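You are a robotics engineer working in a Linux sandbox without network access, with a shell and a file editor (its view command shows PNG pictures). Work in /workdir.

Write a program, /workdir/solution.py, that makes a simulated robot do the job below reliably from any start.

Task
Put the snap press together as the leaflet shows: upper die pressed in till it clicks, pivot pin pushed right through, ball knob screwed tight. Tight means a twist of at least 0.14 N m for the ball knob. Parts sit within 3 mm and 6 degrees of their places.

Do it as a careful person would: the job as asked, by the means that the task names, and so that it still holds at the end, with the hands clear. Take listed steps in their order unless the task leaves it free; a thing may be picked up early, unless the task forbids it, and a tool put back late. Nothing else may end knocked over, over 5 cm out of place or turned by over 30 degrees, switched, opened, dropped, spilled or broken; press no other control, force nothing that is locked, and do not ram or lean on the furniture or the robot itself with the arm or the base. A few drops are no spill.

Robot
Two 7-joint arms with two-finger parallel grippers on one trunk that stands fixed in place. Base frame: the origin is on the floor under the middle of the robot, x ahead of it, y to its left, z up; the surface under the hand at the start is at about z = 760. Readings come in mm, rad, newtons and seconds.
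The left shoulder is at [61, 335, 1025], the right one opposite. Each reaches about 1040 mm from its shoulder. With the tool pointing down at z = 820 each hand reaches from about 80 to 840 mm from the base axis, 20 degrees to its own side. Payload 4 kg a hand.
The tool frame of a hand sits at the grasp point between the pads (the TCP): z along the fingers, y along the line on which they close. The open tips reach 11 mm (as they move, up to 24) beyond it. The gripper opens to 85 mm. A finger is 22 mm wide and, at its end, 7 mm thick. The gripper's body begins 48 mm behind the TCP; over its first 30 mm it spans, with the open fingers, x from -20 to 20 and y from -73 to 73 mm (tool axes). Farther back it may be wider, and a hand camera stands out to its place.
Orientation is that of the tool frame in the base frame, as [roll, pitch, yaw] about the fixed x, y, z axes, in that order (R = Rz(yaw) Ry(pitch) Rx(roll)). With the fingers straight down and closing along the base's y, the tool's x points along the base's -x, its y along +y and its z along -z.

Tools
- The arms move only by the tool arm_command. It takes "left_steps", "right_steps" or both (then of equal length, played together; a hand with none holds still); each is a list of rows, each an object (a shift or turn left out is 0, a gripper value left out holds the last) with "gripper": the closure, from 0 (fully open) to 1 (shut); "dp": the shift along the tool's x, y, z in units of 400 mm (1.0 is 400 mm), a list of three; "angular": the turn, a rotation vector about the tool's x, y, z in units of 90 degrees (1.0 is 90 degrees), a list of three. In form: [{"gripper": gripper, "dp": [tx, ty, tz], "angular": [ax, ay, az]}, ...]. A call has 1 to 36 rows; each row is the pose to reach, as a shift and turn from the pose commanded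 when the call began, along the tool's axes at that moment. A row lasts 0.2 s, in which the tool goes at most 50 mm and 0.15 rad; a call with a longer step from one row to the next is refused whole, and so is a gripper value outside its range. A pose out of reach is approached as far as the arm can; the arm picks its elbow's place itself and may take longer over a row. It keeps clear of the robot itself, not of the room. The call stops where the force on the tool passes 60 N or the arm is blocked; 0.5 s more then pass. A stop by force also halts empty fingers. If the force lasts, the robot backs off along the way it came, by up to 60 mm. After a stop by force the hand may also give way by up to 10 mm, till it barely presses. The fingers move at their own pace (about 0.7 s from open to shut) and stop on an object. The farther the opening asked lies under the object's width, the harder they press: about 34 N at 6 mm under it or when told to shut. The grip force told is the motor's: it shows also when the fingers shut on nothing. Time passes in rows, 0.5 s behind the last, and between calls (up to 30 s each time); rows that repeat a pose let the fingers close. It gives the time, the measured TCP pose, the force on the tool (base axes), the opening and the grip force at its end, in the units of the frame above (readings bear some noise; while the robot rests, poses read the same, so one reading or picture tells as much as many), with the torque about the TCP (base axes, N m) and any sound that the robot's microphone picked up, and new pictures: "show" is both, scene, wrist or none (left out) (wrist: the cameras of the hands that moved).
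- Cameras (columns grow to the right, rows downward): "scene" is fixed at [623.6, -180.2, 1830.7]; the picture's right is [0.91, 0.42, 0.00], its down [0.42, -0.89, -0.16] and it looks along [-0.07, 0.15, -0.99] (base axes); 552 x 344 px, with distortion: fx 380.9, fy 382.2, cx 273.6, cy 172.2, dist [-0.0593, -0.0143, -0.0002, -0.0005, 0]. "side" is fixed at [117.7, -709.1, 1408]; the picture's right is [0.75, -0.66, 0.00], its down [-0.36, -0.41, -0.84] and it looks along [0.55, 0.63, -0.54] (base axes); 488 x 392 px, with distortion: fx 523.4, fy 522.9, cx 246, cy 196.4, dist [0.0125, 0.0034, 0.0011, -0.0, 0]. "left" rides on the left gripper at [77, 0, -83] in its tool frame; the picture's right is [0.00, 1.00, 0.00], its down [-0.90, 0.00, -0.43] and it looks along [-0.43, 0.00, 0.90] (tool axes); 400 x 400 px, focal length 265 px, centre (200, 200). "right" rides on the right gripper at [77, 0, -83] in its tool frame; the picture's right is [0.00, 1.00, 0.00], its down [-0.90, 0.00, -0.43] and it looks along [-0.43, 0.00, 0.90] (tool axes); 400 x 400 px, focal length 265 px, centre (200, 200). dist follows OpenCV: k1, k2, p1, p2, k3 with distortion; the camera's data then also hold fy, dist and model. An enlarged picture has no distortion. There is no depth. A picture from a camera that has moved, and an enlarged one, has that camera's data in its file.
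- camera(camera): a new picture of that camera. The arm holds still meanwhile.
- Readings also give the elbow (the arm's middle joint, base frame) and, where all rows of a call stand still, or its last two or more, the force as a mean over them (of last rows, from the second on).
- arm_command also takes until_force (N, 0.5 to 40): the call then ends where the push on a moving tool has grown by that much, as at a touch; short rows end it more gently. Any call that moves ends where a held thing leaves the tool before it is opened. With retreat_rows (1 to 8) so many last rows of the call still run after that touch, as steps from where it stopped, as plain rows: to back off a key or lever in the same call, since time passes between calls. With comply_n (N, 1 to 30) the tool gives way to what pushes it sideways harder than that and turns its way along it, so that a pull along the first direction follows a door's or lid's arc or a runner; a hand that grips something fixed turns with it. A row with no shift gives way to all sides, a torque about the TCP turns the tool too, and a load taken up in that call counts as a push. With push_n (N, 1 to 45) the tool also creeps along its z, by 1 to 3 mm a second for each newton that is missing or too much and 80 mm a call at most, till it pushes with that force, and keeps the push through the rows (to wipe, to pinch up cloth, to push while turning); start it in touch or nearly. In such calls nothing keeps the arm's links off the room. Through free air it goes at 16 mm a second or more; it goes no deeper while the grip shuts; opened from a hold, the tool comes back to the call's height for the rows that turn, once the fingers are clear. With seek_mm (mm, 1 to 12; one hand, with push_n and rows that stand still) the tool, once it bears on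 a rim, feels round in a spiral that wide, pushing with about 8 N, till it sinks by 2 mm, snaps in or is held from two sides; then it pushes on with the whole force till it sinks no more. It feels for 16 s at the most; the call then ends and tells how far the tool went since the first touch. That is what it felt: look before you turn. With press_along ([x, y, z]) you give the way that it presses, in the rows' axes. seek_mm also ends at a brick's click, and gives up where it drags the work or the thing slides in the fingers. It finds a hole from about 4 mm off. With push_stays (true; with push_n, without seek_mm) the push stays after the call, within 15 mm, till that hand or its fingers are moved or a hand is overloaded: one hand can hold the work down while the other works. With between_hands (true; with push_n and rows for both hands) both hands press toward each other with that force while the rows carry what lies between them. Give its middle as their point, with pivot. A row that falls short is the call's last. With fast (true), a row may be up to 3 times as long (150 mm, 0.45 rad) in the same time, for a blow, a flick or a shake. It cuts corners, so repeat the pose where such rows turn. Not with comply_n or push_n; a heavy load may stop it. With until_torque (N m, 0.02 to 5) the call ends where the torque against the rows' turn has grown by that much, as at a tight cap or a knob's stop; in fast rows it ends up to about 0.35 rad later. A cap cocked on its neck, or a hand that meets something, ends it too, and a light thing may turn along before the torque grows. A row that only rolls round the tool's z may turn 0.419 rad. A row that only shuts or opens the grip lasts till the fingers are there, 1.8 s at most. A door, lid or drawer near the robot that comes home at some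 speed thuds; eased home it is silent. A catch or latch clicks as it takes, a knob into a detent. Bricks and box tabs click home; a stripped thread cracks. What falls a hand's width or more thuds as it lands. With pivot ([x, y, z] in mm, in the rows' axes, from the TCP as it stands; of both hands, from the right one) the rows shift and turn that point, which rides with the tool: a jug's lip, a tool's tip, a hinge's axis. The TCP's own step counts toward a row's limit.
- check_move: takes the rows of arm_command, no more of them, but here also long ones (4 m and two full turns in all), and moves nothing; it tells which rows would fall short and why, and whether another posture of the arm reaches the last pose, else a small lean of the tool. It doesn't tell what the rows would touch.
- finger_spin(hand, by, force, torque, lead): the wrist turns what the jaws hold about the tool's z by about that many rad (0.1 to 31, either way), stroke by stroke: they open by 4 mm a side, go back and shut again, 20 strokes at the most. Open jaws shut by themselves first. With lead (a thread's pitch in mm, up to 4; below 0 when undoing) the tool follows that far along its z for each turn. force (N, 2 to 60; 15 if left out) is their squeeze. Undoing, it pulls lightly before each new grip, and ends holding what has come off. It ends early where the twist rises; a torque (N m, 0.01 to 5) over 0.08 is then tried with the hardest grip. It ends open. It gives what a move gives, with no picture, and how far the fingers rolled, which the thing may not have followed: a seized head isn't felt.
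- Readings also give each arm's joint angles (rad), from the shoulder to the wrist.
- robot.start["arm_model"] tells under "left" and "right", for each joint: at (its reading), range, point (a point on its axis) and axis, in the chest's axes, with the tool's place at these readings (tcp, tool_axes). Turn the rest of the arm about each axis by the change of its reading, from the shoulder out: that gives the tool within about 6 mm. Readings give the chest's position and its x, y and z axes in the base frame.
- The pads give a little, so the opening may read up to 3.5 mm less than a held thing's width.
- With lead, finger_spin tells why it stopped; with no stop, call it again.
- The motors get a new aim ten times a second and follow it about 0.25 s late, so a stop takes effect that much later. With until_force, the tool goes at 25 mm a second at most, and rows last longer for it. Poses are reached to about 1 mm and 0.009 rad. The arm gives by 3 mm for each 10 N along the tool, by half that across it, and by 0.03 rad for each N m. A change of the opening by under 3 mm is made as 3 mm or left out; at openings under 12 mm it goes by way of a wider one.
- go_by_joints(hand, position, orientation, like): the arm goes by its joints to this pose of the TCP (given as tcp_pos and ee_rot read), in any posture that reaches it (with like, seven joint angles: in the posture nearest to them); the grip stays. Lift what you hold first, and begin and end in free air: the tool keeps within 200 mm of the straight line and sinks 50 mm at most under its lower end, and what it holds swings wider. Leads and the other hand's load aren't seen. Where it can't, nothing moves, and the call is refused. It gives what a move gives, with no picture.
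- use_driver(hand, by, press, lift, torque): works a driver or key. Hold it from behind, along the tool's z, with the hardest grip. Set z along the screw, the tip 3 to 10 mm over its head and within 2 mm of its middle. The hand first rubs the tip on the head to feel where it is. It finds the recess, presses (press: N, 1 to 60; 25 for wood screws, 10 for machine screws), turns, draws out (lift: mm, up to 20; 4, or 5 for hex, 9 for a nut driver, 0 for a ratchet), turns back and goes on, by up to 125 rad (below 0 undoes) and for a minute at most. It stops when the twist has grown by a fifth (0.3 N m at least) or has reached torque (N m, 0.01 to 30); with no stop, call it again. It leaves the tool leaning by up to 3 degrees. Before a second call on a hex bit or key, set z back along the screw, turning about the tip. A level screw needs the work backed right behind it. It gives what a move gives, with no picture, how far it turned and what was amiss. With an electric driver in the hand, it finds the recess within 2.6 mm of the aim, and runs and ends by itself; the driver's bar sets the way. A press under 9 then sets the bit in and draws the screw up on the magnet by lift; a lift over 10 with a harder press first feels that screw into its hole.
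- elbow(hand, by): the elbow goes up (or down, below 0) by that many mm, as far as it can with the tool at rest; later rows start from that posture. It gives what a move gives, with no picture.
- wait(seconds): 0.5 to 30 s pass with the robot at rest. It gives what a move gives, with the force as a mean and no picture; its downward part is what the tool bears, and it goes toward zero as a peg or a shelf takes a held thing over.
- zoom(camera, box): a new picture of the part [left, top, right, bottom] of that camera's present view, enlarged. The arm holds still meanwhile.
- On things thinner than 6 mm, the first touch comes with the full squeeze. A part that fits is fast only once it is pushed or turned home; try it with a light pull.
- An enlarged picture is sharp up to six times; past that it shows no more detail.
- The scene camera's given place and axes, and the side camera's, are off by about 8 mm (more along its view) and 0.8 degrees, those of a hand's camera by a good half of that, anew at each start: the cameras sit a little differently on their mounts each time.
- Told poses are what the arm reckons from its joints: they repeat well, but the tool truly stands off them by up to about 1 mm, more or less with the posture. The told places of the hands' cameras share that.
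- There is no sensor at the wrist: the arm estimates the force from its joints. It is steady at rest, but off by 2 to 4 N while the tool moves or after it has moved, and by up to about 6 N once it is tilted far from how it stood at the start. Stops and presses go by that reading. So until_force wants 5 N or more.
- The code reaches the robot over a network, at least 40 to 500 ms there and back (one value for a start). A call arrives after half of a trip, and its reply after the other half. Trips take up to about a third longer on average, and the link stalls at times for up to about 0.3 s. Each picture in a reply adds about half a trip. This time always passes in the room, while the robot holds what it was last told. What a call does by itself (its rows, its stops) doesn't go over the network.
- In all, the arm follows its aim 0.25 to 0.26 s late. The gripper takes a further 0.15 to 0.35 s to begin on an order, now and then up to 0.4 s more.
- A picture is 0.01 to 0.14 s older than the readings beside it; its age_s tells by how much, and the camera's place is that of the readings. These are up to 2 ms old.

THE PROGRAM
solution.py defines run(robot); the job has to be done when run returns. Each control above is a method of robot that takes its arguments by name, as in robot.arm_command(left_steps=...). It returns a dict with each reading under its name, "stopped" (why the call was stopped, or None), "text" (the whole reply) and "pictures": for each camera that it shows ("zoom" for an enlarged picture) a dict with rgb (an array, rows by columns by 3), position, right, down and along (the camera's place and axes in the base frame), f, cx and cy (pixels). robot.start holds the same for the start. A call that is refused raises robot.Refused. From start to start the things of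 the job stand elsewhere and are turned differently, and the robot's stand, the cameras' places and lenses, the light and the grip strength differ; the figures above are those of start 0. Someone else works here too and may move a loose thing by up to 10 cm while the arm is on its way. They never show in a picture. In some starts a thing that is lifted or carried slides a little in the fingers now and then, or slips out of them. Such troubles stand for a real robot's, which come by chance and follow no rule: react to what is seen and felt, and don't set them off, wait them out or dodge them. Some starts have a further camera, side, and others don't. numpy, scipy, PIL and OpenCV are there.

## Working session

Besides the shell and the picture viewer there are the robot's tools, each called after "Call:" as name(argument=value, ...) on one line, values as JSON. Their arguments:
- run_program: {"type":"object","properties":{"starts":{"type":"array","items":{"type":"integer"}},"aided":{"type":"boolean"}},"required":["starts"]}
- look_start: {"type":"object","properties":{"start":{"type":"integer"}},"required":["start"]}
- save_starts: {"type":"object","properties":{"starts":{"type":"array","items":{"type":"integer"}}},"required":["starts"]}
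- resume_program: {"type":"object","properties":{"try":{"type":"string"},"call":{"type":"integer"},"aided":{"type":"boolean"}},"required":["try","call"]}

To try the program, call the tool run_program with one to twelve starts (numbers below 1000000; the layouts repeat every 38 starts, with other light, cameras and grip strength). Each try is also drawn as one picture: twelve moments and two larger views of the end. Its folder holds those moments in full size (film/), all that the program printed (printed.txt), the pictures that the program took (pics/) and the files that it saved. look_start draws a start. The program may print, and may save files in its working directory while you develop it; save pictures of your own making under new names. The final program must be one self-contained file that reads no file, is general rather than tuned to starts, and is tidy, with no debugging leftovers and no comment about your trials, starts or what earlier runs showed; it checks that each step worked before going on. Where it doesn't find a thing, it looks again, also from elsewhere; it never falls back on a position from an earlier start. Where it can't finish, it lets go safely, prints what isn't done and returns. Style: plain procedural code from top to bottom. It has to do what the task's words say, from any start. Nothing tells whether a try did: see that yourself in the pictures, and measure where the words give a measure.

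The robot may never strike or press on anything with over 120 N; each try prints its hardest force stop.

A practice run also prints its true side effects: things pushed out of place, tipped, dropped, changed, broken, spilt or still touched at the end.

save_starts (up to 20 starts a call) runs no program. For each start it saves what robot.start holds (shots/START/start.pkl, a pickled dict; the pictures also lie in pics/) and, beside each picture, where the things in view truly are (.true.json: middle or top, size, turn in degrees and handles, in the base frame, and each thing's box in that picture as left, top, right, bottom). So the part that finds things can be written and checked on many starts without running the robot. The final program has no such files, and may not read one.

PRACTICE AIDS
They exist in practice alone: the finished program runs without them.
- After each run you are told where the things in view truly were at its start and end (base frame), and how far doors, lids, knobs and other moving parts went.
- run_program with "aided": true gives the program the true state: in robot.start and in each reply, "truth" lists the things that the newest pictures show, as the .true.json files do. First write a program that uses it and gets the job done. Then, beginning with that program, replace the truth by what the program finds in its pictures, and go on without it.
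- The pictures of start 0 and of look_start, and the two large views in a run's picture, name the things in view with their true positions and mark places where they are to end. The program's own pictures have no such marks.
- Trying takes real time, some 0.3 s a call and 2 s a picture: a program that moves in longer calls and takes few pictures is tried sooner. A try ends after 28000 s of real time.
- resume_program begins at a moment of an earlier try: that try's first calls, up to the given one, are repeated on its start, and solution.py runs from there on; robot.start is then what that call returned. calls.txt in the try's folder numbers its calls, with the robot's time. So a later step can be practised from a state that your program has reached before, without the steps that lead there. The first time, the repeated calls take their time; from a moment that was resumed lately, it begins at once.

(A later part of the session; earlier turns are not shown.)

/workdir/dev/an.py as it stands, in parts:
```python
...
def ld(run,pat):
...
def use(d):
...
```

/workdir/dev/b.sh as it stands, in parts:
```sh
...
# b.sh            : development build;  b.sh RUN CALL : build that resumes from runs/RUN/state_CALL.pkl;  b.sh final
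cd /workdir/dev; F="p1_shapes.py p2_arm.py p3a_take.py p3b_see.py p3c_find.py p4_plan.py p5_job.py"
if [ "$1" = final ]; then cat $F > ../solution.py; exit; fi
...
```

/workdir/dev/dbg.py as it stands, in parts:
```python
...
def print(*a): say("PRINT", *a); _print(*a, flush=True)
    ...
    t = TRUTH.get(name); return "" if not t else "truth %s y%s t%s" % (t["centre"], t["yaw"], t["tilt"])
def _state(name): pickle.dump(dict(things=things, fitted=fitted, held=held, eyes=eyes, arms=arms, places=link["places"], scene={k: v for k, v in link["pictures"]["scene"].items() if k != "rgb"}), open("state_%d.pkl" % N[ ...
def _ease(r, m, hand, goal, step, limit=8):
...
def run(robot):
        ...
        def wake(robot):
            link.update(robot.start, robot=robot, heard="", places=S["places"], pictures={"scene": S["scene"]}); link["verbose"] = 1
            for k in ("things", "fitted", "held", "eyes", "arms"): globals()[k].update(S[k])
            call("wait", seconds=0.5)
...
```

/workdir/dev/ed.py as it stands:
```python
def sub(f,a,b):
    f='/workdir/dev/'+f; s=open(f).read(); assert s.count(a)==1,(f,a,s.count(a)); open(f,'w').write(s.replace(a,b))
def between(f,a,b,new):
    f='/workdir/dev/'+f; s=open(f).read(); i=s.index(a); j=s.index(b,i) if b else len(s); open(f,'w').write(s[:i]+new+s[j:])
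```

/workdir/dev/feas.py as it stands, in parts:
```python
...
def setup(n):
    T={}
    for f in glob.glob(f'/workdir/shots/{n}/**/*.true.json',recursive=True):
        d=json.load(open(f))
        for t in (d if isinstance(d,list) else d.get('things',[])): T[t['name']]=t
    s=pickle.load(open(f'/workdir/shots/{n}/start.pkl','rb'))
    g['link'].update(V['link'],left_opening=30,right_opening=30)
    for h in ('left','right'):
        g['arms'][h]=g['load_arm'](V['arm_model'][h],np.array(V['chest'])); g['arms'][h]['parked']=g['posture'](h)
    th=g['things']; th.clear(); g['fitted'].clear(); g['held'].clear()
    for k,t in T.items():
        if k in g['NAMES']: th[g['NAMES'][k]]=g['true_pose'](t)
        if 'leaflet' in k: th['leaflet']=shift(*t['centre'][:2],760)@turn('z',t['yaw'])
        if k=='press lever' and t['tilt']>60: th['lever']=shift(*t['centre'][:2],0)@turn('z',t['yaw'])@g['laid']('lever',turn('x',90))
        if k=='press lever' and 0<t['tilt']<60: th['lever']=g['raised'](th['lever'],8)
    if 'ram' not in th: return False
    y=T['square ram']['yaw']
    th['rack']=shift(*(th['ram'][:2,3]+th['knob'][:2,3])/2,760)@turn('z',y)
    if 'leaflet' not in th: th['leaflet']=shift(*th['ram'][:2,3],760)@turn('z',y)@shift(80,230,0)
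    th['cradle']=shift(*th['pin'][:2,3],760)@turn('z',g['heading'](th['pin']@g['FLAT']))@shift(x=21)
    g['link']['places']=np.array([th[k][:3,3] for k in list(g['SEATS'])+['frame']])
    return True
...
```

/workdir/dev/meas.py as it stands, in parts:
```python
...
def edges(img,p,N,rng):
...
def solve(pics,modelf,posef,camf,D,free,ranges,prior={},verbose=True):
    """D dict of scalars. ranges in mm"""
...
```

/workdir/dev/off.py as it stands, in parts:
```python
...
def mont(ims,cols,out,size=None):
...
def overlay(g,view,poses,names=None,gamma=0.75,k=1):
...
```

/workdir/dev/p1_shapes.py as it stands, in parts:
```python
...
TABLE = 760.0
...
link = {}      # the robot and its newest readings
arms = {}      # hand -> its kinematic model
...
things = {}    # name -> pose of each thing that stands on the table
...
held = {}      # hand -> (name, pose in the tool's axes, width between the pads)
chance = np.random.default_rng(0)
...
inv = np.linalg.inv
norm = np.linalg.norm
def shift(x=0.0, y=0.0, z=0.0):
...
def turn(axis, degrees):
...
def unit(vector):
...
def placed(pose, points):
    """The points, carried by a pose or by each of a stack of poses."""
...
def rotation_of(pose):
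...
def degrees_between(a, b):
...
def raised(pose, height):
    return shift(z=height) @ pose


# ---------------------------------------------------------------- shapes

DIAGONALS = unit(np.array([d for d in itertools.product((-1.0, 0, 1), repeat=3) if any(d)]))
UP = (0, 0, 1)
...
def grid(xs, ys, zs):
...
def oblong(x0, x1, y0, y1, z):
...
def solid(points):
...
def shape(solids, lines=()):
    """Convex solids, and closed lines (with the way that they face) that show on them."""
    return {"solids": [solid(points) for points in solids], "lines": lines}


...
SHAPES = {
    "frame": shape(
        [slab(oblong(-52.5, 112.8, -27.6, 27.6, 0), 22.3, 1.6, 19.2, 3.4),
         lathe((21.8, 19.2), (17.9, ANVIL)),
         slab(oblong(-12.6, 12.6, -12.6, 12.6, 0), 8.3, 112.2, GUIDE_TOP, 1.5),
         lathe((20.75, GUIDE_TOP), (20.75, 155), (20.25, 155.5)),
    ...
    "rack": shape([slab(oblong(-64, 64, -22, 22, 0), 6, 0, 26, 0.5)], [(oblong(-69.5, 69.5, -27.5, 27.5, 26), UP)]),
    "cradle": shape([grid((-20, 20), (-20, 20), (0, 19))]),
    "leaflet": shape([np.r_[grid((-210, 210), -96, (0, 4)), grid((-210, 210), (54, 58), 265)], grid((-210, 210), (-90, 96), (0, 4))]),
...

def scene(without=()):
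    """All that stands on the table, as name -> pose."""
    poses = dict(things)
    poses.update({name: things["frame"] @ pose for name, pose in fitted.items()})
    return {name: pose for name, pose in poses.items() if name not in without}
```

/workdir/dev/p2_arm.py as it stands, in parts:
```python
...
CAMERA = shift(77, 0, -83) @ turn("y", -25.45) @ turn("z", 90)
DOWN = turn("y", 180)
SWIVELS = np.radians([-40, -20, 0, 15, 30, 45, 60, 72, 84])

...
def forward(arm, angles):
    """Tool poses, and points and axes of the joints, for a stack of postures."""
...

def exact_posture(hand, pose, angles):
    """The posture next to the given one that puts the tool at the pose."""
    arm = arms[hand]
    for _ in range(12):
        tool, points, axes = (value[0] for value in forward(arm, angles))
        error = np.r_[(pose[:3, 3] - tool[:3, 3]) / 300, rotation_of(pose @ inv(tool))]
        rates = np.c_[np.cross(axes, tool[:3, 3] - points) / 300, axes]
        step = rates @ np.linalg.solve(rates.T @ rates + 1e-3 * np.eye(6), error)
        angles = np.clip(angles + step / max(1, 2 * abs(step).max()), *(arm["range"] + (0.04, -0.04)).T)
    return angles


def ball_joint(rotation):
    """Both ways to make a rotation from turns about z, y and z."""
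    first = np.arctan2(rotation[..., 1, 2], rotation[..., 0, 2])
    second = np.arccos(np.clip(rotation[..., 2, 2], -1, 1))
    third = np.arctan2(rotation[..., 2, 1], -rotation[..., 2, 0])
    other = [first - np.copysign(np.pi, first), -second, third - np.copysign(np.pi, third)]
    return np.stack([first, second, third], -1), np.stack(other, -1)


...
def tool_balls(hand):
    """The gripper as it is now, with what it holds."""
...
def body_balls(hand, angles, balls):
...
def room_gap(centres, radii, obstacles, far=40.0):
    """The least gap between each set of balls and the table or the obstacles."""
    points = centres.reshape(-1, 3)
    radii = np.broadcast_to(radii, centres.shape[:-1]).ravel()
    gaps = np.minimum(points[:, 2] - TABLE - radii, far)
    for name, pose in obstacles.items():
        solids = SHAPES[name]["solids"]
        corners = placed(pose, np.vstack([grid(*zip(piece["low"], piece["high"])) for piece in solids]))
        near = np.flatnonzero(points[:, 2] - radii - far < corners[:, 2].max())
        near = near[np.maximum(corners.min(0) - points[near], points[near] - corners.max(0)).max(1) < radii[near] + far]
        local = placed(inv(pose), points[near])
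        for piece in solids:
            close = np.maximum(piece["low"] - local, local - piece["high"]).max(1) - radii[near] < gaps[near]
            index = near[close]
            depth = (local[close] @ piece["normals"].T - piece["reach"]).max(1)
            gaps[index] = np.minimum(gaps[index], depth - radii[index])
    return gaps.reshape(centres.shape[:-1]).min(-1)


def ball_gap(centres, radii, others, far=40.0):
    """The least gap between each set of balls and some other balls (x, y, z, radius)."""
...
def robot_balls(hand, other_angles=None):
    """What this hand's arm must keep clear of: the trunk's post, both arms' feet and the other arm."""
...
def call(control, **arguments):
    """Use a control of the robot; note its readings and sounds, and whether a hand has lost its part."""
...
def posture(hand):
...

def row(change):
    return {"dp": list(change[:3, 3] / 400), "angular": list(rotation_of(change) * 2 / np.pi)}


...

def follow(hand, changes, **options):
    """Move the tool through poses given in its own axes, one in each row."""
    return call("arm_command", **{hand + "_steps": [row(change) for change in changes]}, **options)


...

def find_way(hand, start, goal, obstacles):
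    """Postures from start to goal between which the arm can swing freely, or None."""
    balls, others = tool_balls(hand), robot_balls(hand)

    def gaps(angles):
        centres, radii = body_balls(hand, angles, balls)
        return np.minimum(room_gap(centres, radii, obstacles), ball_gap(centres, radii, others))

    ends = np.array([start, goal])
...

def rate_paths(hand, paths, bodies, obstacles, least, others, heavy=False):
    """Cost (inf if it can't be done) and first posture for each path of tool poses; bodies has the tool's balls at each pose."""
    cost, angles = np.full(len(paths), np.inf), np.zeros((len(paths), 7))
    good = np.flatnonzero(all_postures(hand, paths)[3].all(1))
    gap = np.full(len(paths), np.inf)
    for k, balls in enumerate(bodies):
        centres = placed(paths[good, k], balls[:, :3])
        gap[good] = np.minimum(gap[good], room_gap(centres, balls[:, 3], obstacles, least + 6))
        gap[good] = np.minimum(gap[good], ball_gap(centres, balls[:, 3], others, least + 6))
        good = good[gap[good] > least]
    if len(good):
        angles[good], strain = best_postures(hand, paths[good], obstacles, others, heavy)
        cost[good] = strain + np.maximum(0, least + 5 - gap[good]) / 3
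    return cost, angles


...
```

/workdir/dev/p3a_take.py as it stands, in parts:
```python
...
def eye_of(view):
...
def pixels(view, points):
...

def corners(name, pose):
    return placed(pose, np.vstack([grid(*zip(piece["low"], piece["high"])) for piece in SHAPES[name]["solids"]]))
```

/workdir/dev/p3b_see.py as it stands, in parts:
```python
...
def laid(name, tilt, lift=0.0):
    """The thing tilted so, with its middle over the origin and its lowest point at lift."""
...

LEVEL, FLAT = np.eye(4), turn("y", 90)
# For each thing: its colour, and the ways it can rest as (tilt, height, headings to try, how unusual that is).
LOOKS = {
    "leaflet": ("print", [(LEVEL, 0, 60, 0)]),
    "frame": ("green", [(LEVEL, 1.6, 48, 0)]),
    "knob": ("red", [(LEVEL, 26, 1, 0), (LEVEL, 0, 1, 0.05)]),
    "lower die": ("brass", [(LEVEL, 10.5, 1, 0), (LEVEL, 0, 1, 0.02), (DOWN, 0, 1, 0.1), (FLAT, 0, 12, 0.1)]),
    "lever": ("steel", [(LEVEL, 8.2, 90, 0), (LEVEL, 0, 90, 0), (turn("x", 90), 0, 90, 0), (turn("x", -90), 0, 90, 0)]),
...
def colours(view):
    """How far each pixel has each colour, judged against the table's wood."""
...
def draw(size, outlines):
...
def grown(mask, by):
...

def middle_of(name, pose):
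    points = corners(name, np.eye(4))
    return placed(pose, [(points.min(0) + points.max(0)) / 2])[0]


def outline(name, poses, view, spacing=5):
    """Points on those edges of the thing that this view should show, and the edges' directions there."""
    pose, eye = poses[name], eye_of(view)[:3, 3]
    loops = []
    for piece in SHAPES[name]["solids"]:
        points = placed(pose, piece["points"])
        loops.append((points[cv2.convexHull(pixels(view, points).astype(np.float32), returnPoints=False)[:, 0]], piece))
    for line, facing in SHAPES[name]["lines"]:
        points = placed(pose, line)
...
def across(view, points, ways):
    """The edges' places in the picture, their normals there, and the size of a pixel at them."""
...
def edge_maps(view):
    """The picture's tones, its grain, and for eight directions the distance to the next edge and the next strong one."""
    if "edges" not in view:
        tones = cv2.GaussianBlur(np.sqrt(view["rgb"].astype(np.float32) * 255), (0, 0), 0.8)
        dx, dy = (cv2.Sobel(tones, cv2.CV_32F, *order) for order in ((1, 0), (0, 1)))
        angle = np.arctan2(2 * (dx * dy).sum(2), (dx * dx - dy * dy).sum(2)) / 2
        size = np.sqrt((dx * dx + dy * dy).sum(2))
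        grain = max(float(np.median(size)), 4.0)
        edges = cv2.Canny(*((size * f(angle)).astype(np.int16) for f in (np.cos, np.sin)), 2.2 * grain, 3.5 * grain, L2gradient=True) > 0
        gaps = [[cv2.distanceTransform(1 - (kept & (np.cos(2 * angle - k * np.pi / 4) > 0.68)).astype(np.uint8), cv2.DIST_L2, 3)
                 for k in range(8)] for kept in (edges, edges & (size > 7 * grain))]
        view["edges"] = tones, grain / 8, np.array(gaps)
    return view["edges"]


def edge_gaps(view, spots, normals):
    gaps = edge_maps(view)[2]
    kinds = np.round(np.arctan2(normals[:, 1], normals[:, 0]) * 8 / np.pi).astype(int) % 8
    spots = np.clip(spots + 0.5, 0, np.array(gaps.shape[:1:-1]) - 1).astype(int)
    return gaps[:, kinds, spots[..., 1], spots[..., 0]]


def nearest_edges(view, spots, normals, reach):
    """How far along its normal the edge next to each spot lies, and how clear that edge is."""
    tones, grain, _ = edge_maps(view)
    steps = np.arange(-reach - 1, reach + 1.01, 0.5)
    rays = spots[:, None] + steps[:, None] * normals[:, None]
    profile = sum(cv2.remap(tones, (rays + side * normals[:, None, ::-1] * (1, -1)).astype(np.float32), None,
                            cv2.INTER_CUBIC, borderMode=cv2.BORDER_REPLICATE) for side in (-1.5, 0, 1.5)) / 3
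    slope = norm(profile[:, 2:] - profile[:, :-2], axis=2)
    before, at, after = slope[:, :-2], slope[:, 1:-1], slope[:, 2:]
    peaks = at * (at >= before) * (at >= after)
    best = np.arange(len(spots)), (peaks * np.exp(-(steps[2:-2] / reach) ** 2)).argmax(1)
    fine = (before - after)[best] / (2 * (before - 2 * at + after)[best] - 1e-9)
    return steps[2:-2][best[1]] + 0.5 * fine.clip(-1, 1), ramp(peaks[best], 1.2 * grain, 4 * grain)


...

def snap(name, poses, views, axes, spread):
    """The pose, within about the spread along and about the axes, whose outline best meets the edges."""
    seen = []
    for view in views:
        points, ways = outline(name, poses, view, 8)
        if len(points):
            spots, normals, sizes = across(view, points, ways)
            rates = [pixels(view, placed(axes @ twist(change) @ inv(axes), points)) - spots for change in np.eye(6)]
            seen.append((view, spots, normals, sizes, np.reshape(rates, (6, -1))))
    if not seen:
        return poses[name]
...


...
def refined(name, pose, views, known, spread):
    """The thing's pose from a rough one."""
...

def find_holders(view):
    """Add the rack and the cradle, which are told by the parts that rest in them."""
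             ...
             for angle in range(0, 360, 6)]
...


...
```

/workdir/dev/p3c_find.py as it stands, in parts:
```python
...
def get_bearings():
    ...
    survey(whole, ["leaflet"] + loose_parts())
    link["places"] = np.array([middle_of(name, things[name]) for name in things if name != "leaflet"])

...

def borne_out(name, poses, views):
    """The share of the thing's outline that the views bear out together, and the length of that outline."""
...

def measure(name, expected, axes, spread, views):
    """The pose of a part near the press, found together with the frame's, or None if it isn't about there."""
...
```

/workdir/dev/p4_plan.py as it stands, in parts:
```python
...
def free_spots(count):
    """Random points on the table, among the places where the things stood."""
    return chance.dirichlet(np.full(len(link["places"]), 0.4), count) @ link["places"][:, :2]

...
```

```bash
cd /workdir/dev
python3 - <<'E'
import sys; sys.path.insert(0,'/workdir/dev')
from ed import *
between('p2_arm.py','def exact_posture(','def ball_joint(','''def exact_postures(hand, poses, angles):
    """The postures next to the given ones that put the tool at the poses."""
    arm = arms[hand]
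    for _ in range(12):
        tools, points, axes = forward(arm, angles)
        errors = np.c_[(poses[..., :3, 3] - tools[:, :3, 3]) / 300, rotation_of(poses @ inv(tools))]
        rates = np.concatenate([np.cross(axes, tools[:, None, :3, 3] - points) / 300, axes], 2)
        steps = (rates @ np.linalg.solve(rates.swapaxes(1, 2) @ rates + 1e-3 * np.eye(6), errors[..., None]))[..., 0]
        angles = np.clip(angles + steps / np.maximum(1, 2 * abs(steps).max(1, keepdims=True)), *(arm["range"] + (0.04, -0.04)).T)
    return angles


''')
sub('p2_arm.py','''def follow(hand, changes''','''def torque(hand):
    return np.array(link[hand + "_wrist_torque"])


@@def follow(hand, changes''')
s=open('p2_arm.py').read()
t='''def torque(hand):
    return np.array(link[hand + "_wrist_torque"])


'''
s=s.replace(t+'@@','').replace('def row(change):',t+'def row(change):'); open('p2_arm.py','w').write(s)
between('p2_arm.py','def find_way(','def rate_paths(','''def fall_risk(hand, angles, goal):
    """How badly the held part would fare if it fell from these postures: from high up, askew, or near the table's edge."""
    name, carried, _ = held[hand]
    poses = forward(arms[hand], np.vstack([angles, goal]))[0] @ carried
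    height = placed(poses, corners(name, LEVEL))[..., 2].min(1) - TABLE
    borders = ConvexHull(link["places"]).equations
    outside = np.maximum(0, (poses[:, :2, 3] @ borders[:, :2].T + borders[:, 2]).max(1))
    return (height / 40 + outside / 25 + degrees_between(poses[:, 2, :3], poses[-1, 2, :3]) / 50)[:-1]


def low_postures(hand, start, goal, count=70):
    """Postures between start and goal that have the held part just over the table, as upright as it is at the goal."""
    carried, balls = held[hand][1], tool_balls(hand)
    shares = chance.uniform(-0.15, 1.15, (count, 1)).clip(0, 1)
    angles = start + shares * (goal - start)
    first, last = forward(arms[hand], [start, goal])[0] @ carried
    parts = forward(arms[hand], angles)[0] @ carried
    ups = parts[:, :3, :3] @ last[2, :3]
    righting = unit(np.cross(ups, UP) + 1e-9) * np.radians(degrees_between(ups, np.array(UP)))[:, None]
    parts[:, :3, :3] = Rotation.from_rotvec(righting).as_matrix() @ parts[:, :3, :3]
    parts[:, :3, 3] = first[:3, 3] + shares * (last - first)[:3, 3] + chance.normal(0, 55, (count, 3))
    tools = parts @ inv(carried)
    tools[:, 2, 3] += TABLE + 28 + chance.exponential(25, count) - (placed(tools, balls[:, :3])[..., 2] - balls[:, 3]).min(1)
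    return exact_postures(hand, tools, angles)


def find_way(hand, start, goal, obstacles):
    """Postures from start to goal between which the arm can swing freely, or None. A part is carried low."""
    balls, others = tool_balls(hand), robot_balls(hand)

    def gaps(angles):
        centres, radii = body_balls(hand, angles, balls)
        return np.minimum(room_gap(centres, radii, obstacles), ball_gap(centres, radii, others))

    ends = np.array([start, goal])
    end_gaps = gaps(ends)

    def free(angles):
        away = abs(angles[:, None] - ends).max(-1)
        return gaps(angles) >= np.minimum(24, (end_gaps - 2 + 40 * away).min(1))

    retreats = [raised(pose, up) @ shift(z=-back) for pose in forward(arms[hand], ends)[0]
                for up, back in ((25, 0), (70, 0), (0, 70), (160, 30), (280, 0))]
    nodes = np.vstack([exact_postures(hand, np.array(retreats), np.repeat(ends, 5, 0)),
                       start + chance.random((70, 1)) * (goal - start) + chance.normal(0, 0.45, (70, 7)),
                       low_postures(hand, start, goal) if hand in held else ends[:0]])
    nodes = np.clip(nodes, *(arms[hand]["range"] + (0.1, -0.1)).T)
    nodes = np.r_[ends, nodes[free(nodes)]]
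    weights = (1.5, 1.5, 1, 1, 0.6, 0.6, 0.3)
    lengths = cdist(nodes * weights, nodes * weights) + 0.1
    if hand in held:
        risks = fall_risk(hand, ((nodes + nodes[:, None]) / 2).reshape(-1, 7), goal).reshape(lengths.shape)
        lengths *= 1 + np.maximum(0, (4 * risks + risks.diagonal() + risks.diagonal()[:, None]) / 6)
    cleared = set()
    for _ in range(400):
        before = dijkstra(lengths, indices=1, return_predecessors=True)[1]
        if before[0] < 0:
            break
        way = [0]
        while way[-1] != 1:
            way.append(before[way[-1]])
        for a, b in zip(way, way[1:]):
            if (a, b) not in cleared:
                line = np.linspace(nodes[a], nodes[b], 3 + int(norm((nodes[a] - nodes[b]) * weights) / 0.04))
                if not (free(line[2::5]).all() and free(line).all()):
                    lengths[a, b] = lengths[b, a] = 0
                    break
                cleared.add((a, b))
        else:
            return nodes[way]
    return None


def short_swings(hand, start, goal):
    """Ends of swings so short that the tool's way in each is nearly straight, and slow if it holds a part."""
    middle = (start + goal) / 2
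    a, b, c = forward(arms[hand], [start, middle, goal])[0][:, :3, 3]
    if norm(b - (a + c) / 2) < 18 and abs(goal - start).max() < 1.6 and (hand not in held or norm(c - a) < 70):
        return [goal]
    return short_swings(hand, start, middle) + short_swings(hand, middle, goal)


def travel(hand, pose, angles):
    """Bring the tool to a pose in free air, in the given posture, round all that is in the way."""
    goal = exact_postures(hand, pose, angles)[0]
    for _ in range(4):
        way = find_way(hand, posture(hand), goal, scene())
        if way is None:
            continue
        stops = [stop for a, b in zip(way, way[1:]) for stop in short_swings(hand, a, b)]
        poses = list(forward(arms[hand], stops)[0][:-1]) + [pose]
        try:
            for stop, there in zip(stops, poses):
                reply = call("go_by_joints", hand=hand, position=list(there[:3, 3]), like=list(stop),
                             orientation=list(Rotation.from_matrix(there[:3, :3]).as_euler("xyz")))
                if reply["stopped"]:
                    break
            else:
                return True
        except link["robot"].Refused:
            continue
    return False


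''')
# corners moves to the shapes
sub('p3a_take.py','''def corners(name, pose):
    return placed(pose, np.vstack([grid(*zip(piece["low"], piece["high"])) for piece in SHAPES[name]["solids"]]))
''','')
s=open('p3a_take.py').read().rstrip('\n')+'\n'; open('p3a_take.py','w').write(s)
sub('p1_shapes.py','def scene(without','''def corners(name, pose):
    return placed(pose, np.vstack([grid(*zip(piece["low"], piece["high"])) for piece in SHAPES[name]["solids"]]))


def middle_of(name, pose):
    points = corners(name, LEVEL)
    return placed(pose, [(points.min(0) + points.max(0)) / 2])[0]


def scene(without''')
between('p3b_see.py','def middle_of(','def outline(','')
sub('p3b_see.py','LEVEL, FLAT = np.eye(4), turn("y", 90)\n','')
sub('p2_arm.py','DOWN = turn("y", 180)\n','')
sub('p1_shapes.py','''    return shift(z=height) @ pose

''','''    return shift(z=height) @ pose


LEVEL, FLAT, DOWN = np.eye(4), turn("y", 90), turn("y", 180)

''')
sub('p2_arm.py','''        solids = SHAPES[name]["solids"]
        corners = placed(pose, np.vstack([grid(*zip(piece["low"], piece["high"])) for piece in solids]))
        near = np.flatnonzero(points[:, 2] - radii - far < corners[:, 2].max())
        near = near[np.maximum(corners.min(0) - points[near], points[near] - corners.max(0)).max(1) < radii[near] + far]
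        local = placed(inv(pose), points[near])
        for piece in solids:''','''        box = corners(name, pose)
        near = np.flatnonzero(points[:, 2] - radii - far < box[:, 2].max())
        near = near[np.maximum(box.min(0) - points[near], points[near] - box.max(0)).max(1) < radii[near] + far]
        local = placed(inv(pose), points[near])
        for piece in SHAPES[name]["solids"] if len(near) else ():''')
sub('p1_shapes.py','''    return {"solids": [solid(points) for points in solids], "lines": lines}''','''    solids = [solid(points) for points in solids]
    return {"solids": solids, "lines": lines, "corners": np.vstack([grid(*zip(piece["low"], piece["high"])) for piece in solids])}''')
sub('p1_shapes.py','''placed(pose, np.vstack([grid(*zip(piece["low"], piece["high"])) for piece in SHAPES[name]["solids"]]))''','''placed(pose, SHAPES[name]["corners"])''')
sub('p1_shapes.py','''    "cradle": shape(''','''    "rest": shape([grid((-75, 75), (-35, 35), (0, 8))] + [grid((x - 5.75, x + 5.75), (y - 3.75, y + 3.75), (8, 16)) for x in (-55, 55) for y in (-11, 11)],
                  [(oblong(-75, 75, -35, 35, 8), UP)]),
    "cradle": shape(''')
sub('p3c_find.py','middle_of(name, things[name]) for name in things if name != "leaflet"]','middle_of(name, things[name])[:2] for name in things if name != "leaflet"]')
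sub('p4_plan.py','link["places"][:, :2]','link["places"]')
E
sed -i 's/places=S\["places"\]/places=S["places"][:, :2]/' dbg.py; sed -i "s/th\[k\]\[:3,3\] for k in list/th[k][:2,3] for k in list/" feas.py; ./b.sh; ls ../runs/026_start4[015]/*.pkl | wc -l; grep -l "slipped" ../runs/026*/printed.txt
```

```text
195
../runs/026_start38/printed.txt
../runs/026_start39/printed.txt
../runs/026_start40/printed.txt
../runs/026_start42/printed.txt
../runs/026_start45/printed.txt
```

```bash
cd /workdir/dev; python3 - <<'E'
import sys; sys.path.insert(0,'/workdir/dev')
from ed import *
sub('p3b_see.py','''        gaps = [[cv2.distanceTransform(1 - (kept & (np.cos(2 * angle - k * np.pi / 4) > 0.68)).astype(np.uint8), cv2.DIST_L2, 3)
                 for k in range(8)] for kept in (edges, edges & (size > 7 * grain))]
        view["edges"] = tones, grain / 8, np.array(gaps)
''','''        gaps = np.zeros((2, 8, *size.shape), np.uint8)
        for (level, kept), k in itertools.product(enumerate((edges, edges & (size > 7 * grain))), range(8)):
            blank = ~(kept & (np.cos(2 * angle - k * np.pi / 4) > 0.68))
            gaps[level, k] = (5 * cv2.distanceTransform(blank.astype(np.uint8), cv2.DIST_L2, 3) + 0.5).clip(0, 255)
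        view["edges"] = tones, grain / 8, gaps
''')
sub('p3b_see.py','''and for eight directions the distance to the next edge and the next strong one."""''','''and for eight directions the fifths of pixels to the next edge and the next strong one."""''')
between('p3b_see.py','def edge_gaps(','def nearest_edges(','''def direction_of(normals):
    return np.round(np.arctan2(normals[:, 1], normals[:, 0]) * 8 / np.pi).astype(int) % 8


def edge_gaps(view, spots, normals):
    gaps = edge_maps(view)[2]
    spots = np.clip(spots + 0.5, 0, np.array(gaps.shape[:1:-1]) - 1).astype(int)
    return gaps[:, direction_of(normals), spots[..., 1], spots[..., 0]] / np.float32(5)


''')
sub('p3b_see.py','''def find_holders(''','''def scan(name, views, poses, offsets, count):
    """Of all these poses, each moved by all the offsets, a few unlike ones whose outlines best meet the views' edges."""
    middle = np.mean([middle_of(name, pose) for pose in poses], axis=0)
    scores = np.zeros((len(poses), len(offsets)), np.float32)
    for view in views:
        pixel = norm(middle - eye_of(view)[:3, 3]) / view["f"]
        step = max(1, int(1.6 / pixel))
        near = np.exp(-0.5 * (edge_maps(view)[2][..., ::step, ::step] * np.float32(pixel / 5 / 2)) ** 2).mean(0)
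        near = np.array([layer - 0.6 * cv2.GaussianBlur(layer, (0, 0), 8 / pixel / step) for layer in near])
        moves = np.round((pixels(view, middle + offsets) - pixels(view, middle[None])) / step).clip(-200, 200).astype(int)
        moves, index = np.unique(moves, axis=0, return_inverse=True)
        near = np.pad(near, ((0, 0), (201, 201), (201, 201)))
        plain = {**view, "robot": view["robot"][view["robot"][:, 3] > 20]}
        for k, pose in enumerate(poses):
            points, ways = outline(name, {name: pose}, plain, 3 / pixel)
            if len(points) > 8:
                spots, normals, _ = across(view, points, ways)
                columns, rows = (np.round(spots / step).astype(int) + 201).T
                starts = np.ravel_multi_index((direction_of(normals), rows, columns), near.shape)
                scores[k] += near.take(starts[:, None] + moves @ (1, near.shape[2])).mean(0)[index.ravel()]
    picks, ends = [], corners(name, LEVEL) * ((1, 1, 1) if name in ("lever", "rest") else UP)
    for k in np.argsort(-scores.max(1)):
        pose = shift(*offsets[scores[k].argmax()]) @ poses[k]
        if len(picks) < count and all(abs(placed(pose - other, ends)).max() > 6 for other in picks):
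            picks.append(pose)
    return picks


def attitudes(name):
    """Turns that between them cover every way in which the part may lie."""
    count = int(np.clip(np.ptp(corners(name, LEVEL), axis=0).max() ** 2 / 22, 80, 600))
    rolls = {"lever": [turn("z", angle) @ FLAT for angle in (0, 90, 180, 270)], "ram": [LEVEL, turn("z", 45)]}.get(name, [LEVEL])
    return [turn("z", 137.5 * k) @ turn("y", np.degrees(np.arccos(1 - 2 * k / (count - 1)))) @ roll for k in range(count) for roll in rolls]


def tint(name, pose, view):
    """How much more of the part's colour shows inside its outline than round about."""
    whole = draw(view["rgb"].shape[:2], [pixels(view, placed(pose, piece["points"])) for piece in SHAPES[name]["solids"]])
    band = grown(whole, 5 * view["f"] / norm(pose[:3, 3] - eye_of(view)[:3, 3])) & (whole == 0)
    colour = colours(view)[LOOKS[name][0]]
    return (colour * whole).sum() / (whole.sum() + 1) - 0.5 * (colour * band).sum() / (band.sum() + 1)


def recognise_fallen(name, views, middle, reach, known, guesses=()):
    """The pose of a part that may lie or lean in any way within reach of middle, and how well the views bear it out."""
    known = {other: pose for other, pose in known.items() if other != name}
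    poses = [shift(*middle[:2]) @ laid(name, attitude, 12) for attitude in attitudes(name)]
    steps = np.arange(-reach, reach + 1, 2.0)
    best, most = None, 0
    for rough in scan(name, views, poses, grid(steps, steps, np.arange(-12, 17, 2.0)), 10) + list(guesses):
        copies = [dict(view) for view in views]
        pose = refined(name, refined(name, rough, copies, known, FALLEN), copies, known, FALLEN / 2)
        share, length = borne_out(name, {**known, name: pose}, copies)
        merit = (share - 0.4) * length ** 0.5 * (np.mean([tint(name, pose, view) for view in views]) + 0.3)
        if share > 0.4 and merit > most:
            best, most = (pose, share), merit
    return best


def find_holders(''')
sub('p3b_see.py','ASKEW = ','FALLEN = np.array([3, 3, 3, 12, 12, 12])\nASKEW = ')
s=open('p3c_find.py').read(); i=s.index('def borne_out('); j=s.index('def measure(');t=s[i:j]
open('p3c_find.py','w').write(s[:i]+s[j:]); sub('p3b_see.py','def snap(',t+'def snap(')
E
python3 t46.py | tail -1; grep -h "_r_" ../runs/026_start42/printed.txt | cut -c1-150 | head -20; grep -h "_r_" ../runs/026_start3[89]/printed.txt | cut -c1-150 | head -20
```

```text
holders 272 MB 9.6s
[77 275s]  v03_r_lowerdie [744.8 108.3 786.1] z[0. 0. 1.] sup 1.00 truth [745.0, 110.0, 786.0] y-85.0 t0
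[152 397s]  v06_r_spring [581.2 196.7 775.9] z[0. 0. 1.] sup 1.00 truth [582.0, 198.0, 776.0] y115.0 t0
[229 531s]  v09_r_ram [740.6 153.3 812.5] z[ 0. -0.  1.] sup 0.95 truth [741.0, 154.0, 812.0] y-85.0 t180
[303 659s]  v12_r_upperdie [667.5 182.5 772.2] z[ 0. -0.  1.] sup 1.00 truth [667.0, 183.0, 772.0] y-86.0 t180
[344 715s]  v14_r_upperdie None truth [606.0, 135.0, 772.0] y-84.0 t180
[364 755s]  v16_r_upperdie [605.1 133.4 772.4] z[-0. -0.  1.] sup 0.98 truth [606.0, 135.0, 772.0] y-84.0 t180
[429 859s]  v19_r_upperdie None truth [653.0, -31.0, 791.0] y-131.0 t90
[445 895s]  v21_r_upperdie [ 368.2 -279.8  773.7] z[0.48 0.88 0.  ] sup 0.42 truth [653.0, -31.0, 791.0] y-131.0 t90
[452 905s]  v22_r_upperdie None truth [653.0, -31.0, 791.0] y-131.0 t90
[463 919s]  v23_r_upperdie None truth [653.0, -31.0, 791.0] y-131.0 t90
[465 921s]  v24_r_upperdie None truth [653.0, -31.0, 791.0] y-131.0 t90
[467 923s]  v25_r_upperdie None truth [653.0, -31.0, 791.0] y-131.0 t90
[474 932s]  v26_r_upperdie None truth [653.0, -31.0, 791.0] y-131.0 t90
[476 934s]  v27_r_upperdie None truth [653.0, -31.0, 791.0] y-131.0 t90
[505 989s]  v30_r_upperdie [ 343.9 -308.9  768.3] z[-0.99 -0.11 -0.  ] sup 0.44 truth [653.0, -31.0, 791.0] y-131.0 t90
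[512 998s]  v31_r_upperdie None truth [653.0, -31.0, 791.0] y-131.0 t90
[514 1001s]  v32_r_upperdie None truth [653.0, -31.0, 791.0] y-131.0 t90
[521 1010s]  v33_r_upperdie None truth [653.0, -31.0, 791.0] y-131.0 t90
[525 1014s]  v34_r_upperdie None truth [653.0, -31.0, 791.0] y-131.0 t90
[530 1021s]  v35_r_upperdie None truth [653.0, -31.0, 791.0] y-131.0 t90
[86 269s]  v03_r_lowerdie [656.3  87.7 775.4] z[0. 0. 1.] sup 0.98 truth [656.0, 89.0, 775.0] y101.0 t0
[169 419s]  v06_r_spring [480.2 -16.2 775.8] z[0. 0. 1.] sup 1.00 truth [482.0, -17.0, 776.0] y-118.0 t0
[247 547s]  v09_r_ram [717.9  96.2 812.4] z[0. 0. 1.] sup 0.95 truth [718.0, 97.0, 812.0] y-108.0 t180
[432 843s]  v14_r_upperdie [579.   83.5 772.2] z[0. 0. 1.] sup 0.96 truth [579.0, 84.0, 772.0] y-133.0 t180
[892 2079s]  v24_r_upperdie None truth [568.0, -463.0, 771.0] y-21.0 t90
[908 2116s]  v26_r_upperdie [ 566.7 -462.3  770.8] z[0.34 0.94 0.01] sup 0.97 truth [568.0, -463.0, 771.0] y-21.0 t90
[927 2146s]  v28_r_upperdie None truth [584.0, -530.0, 771.0] y28.0 t90
[944 2181s]  v30_r_upperdie None truth [584.0, -530.0, 771.0] y28.0 t90
[947 2186s]  v31_r_upperdie None truth [584.0, -530.0, 771.0] y28.0 t90
[953 2196s]  v32_r_upperdie None truth [584.0, -530.0, 771.0] y28.0 t90
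[955 2199s]  v33_r_upperdie None truth [584.0, -530.0, 771.0] y28.0 t90
[960 2205s]  v34_r_upperdie None truth [584.0, -530.0, 771.0] y28.0 t90
[962 2208s]  v35_r_upperdie None truth [584.0, -530.0, 771.0] y28.0 t90
[996 2268s]  v38_r_upperdie None truth [584.0, -530.0, 771.0] y28.0 t90
[999 2272s]  v39_r_upperdie None truth [584.0, -530.0, 771.0] y28.0 t90
[1006 2283s]  v40_r_upperdie None truth [584.0, -530.0, 771.0] y28.0 t90
[1008 2285s]  v41_r_upperdie None truth [584.0, -530.0, 771.0] y28.0 t90
[1013 2291s]  v42_r_upperdie None truth [584.0, -530.0, 771.0] y28.0 t90
[1015 2294s]  v43_r_upperdie None truth [584.0, -530.0, 771.0] y28.0 t90
[1049 2354s]  v46_r_upperdie None truth [584.0, -530.0, 771.0] y28.0 t90
```

```bash
cd /workdir/dev; cat > t2.py <<'E'
import sys,time; sys.path.insert(0,'/workdir/dev')
from an import *
D=dict(ld('026_start45','v*_r_ram'))
for k,d in D.items():
    use(d)
    for v in d['views']:
        p=pixels(v,[[746,172,792]])[0]
        if (p>40).all() and (p<360).all() and k<'v50': print(k,len(d['views']),unit(np.array([746,172,792])-eye_of(v)[:3,3]),round(norm(np.array([746,172,792])-eye_of(v)[:3,3])),p,round(v['f']))
E
python3 t2.py; sed -n '/===== upper die/,$p' ../runs/026_start38/printed.txt | grep -A14 "v26_r_upperdie" | cut -c1-170
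```

```text
v09_r_ram 2 [ 0.37  0.1  -0.92] 337 [172.46 165.88] 690
v09_r_ram 2 [-0.13 -0.46 -0.88] 245 [126.32 125.51] 529
v11_r_ram 2 [-0.02 -0.72 -0.69] 309 [163.17 126.98] 594
v11_r_ram 2 [ 0.44  0.43 -0.79] 283 [219.1  255.01] 608
v13_r_ram 2 [ 0.73  0.3  -0.62] 269 [203.51 235.27] 576
v13_r_ram 2 [-0.22 -0.81 -0.54] 223 [247.26 197.24] 459
v17_r_ram 1 [ 0.23  0.48 -0.85] 535 [96.97 74.65] 461
v21_r_ram 1 [ 0.24 -0.41 -0.88] 514 [275.46  99.3 ] 458
v24_r_ram 2 [ 0.   -0.06 -1.  ] 271 [200.67 201.41] 583
v24_r_ram 2 [ 0.78  0.27 -0.57] 295 [179.   259.05] 740
v28_r_ram 1 [ 0.23  0.48 -0.85] 536 [94.96 75.27] 462
v32_r_ram 1 [ 0.52 -0.25 -0.82] 502 [162.08  72.75] 475
v35_r_ram 2 [ 0.72  0.3  -0.62] 269 [203.94 234.57] 576
v35_r_ram 2 [-0.22 -0.81 -0.54] 223 [247.84 196.82] 458
v39_r_ram 1 [ 0.23  0.48 -0.85] 536 [97.11 75.8 ] 461
v43_r_ram 1 [ 0.24 -0.41 -0.88] 514 [275.6   99.48] 458
v46_r_ram 2 [ 0.   -0.06 -1.  ] 273 [199.87 201.72] 586
v46_r_ram 2 [ 0.81  0.26 -0.53] 238 [165.89 272.99] 558
[908 2116s]  v26_r_upperdie [ 566.7 -462.3  770.8] z[0.34 0.94 0.01] sup 0.97 truth [568.0, -463.0, 771.0] y-21.0 t90
[908 2116s]  plan right body slope 82 cost 1.0 6
upper die: the upper die is no longer where it was
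[913 2122s] ===== recover
[925 2142s]  v27_m_ram moved [ 1.56 -0.14  0.08] [-0.   0.2  0. ] sup [0.97 0.97] [0.79 0.92] frame moved [ 1.9 -0. ] 
[925 2142s]  check ram 1.38 d[-1.13 -0.45 -0.66] tilt[ 0.7 -0.1] yaw 0.2 truth [653.0, -191.0, 910.0] y-144.0 t180
[925 2142s] ===== upper die
[927 2146s]  v28_r_upperdie None truth [584.0, -530.0, 771.0] y28.0 t90
[939 2168s]  v29_survey kno[687   6 804] lev[ 472 -224  776] pin[ 651 -332  778] upper die:NONE
[944 2181s]  v30_r_upperdie None truth [584.0, -530.0, 771.0] y28.0 t90
[947 2186s]  v31_r_upperdie None truth [584.0, -530.0, 771.0] y28.0 t90
[953 2196s]  v32_r_upperdie None truth [584.0, -530.0, 771.0] y28.0 t90
[955 2199s]  v33_r_upperdie None truth [584.0, -530.0, 771.0] y28.0 t90
[960 2205s]  v34_r_upperdie None truth [584.0, -530.0, 771.0] y28.0 t90
[962 2208s]  v35_r_upperdie None truth [584.0, -530.0, 771.0] y28.0 t90
```

```bash
cd /workdir/dev; cat > t2.py <<'E'
import sys,time; sys.path.insert(0,'/workdir/dev')
from an import *
import off
D=dict(ld('026_start45','v[1-4]*_r_ram')); ims=[]
for k in ('v11_r_ram','v13_r_ram','v24_r_ram','v46_r_ram'):
    d=D[k]; use(d); t=time.time()
    r=recognise_fallen('ram',d['views'],np.array([735,160.]),40,d['things'])
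    print(k,r and (middle_of('ram',r[0]),r[0][:3,2],round(r[1],2)),'%.1fs'%(time.time()-t),flush=True)
    if r: ims+=[off.overlay(g,v,{**d['things'],'ram':r[0]},['ram']) for v in d['views']]
off.mont(ims,4,'/tmp/a.png')
E
python3 t2.py
```

```text
v11_r_ram (array([744.41, 173.3 , 791.63]), array([ 0.92,  0.  , -0.39]), np.float64(0.91)) 6.3s
v13_r_ram (array([744.56, 172.83, 791.95]), array([ 0.92,  0.01, -0.4 ]), np.float64(0.93)) 5.8s
v24_r_ram (array([745.32, 173.38, 791.33]), array([ 0.92,  0.  , -0.4 ]), np.float64(0.8)) 6.2s
v46_r_ram (array([745.14, 173.24, 791.69]), array([ 0.92,  0.01, -0.4 ]), np.float64(0.81)) 5.8s
```

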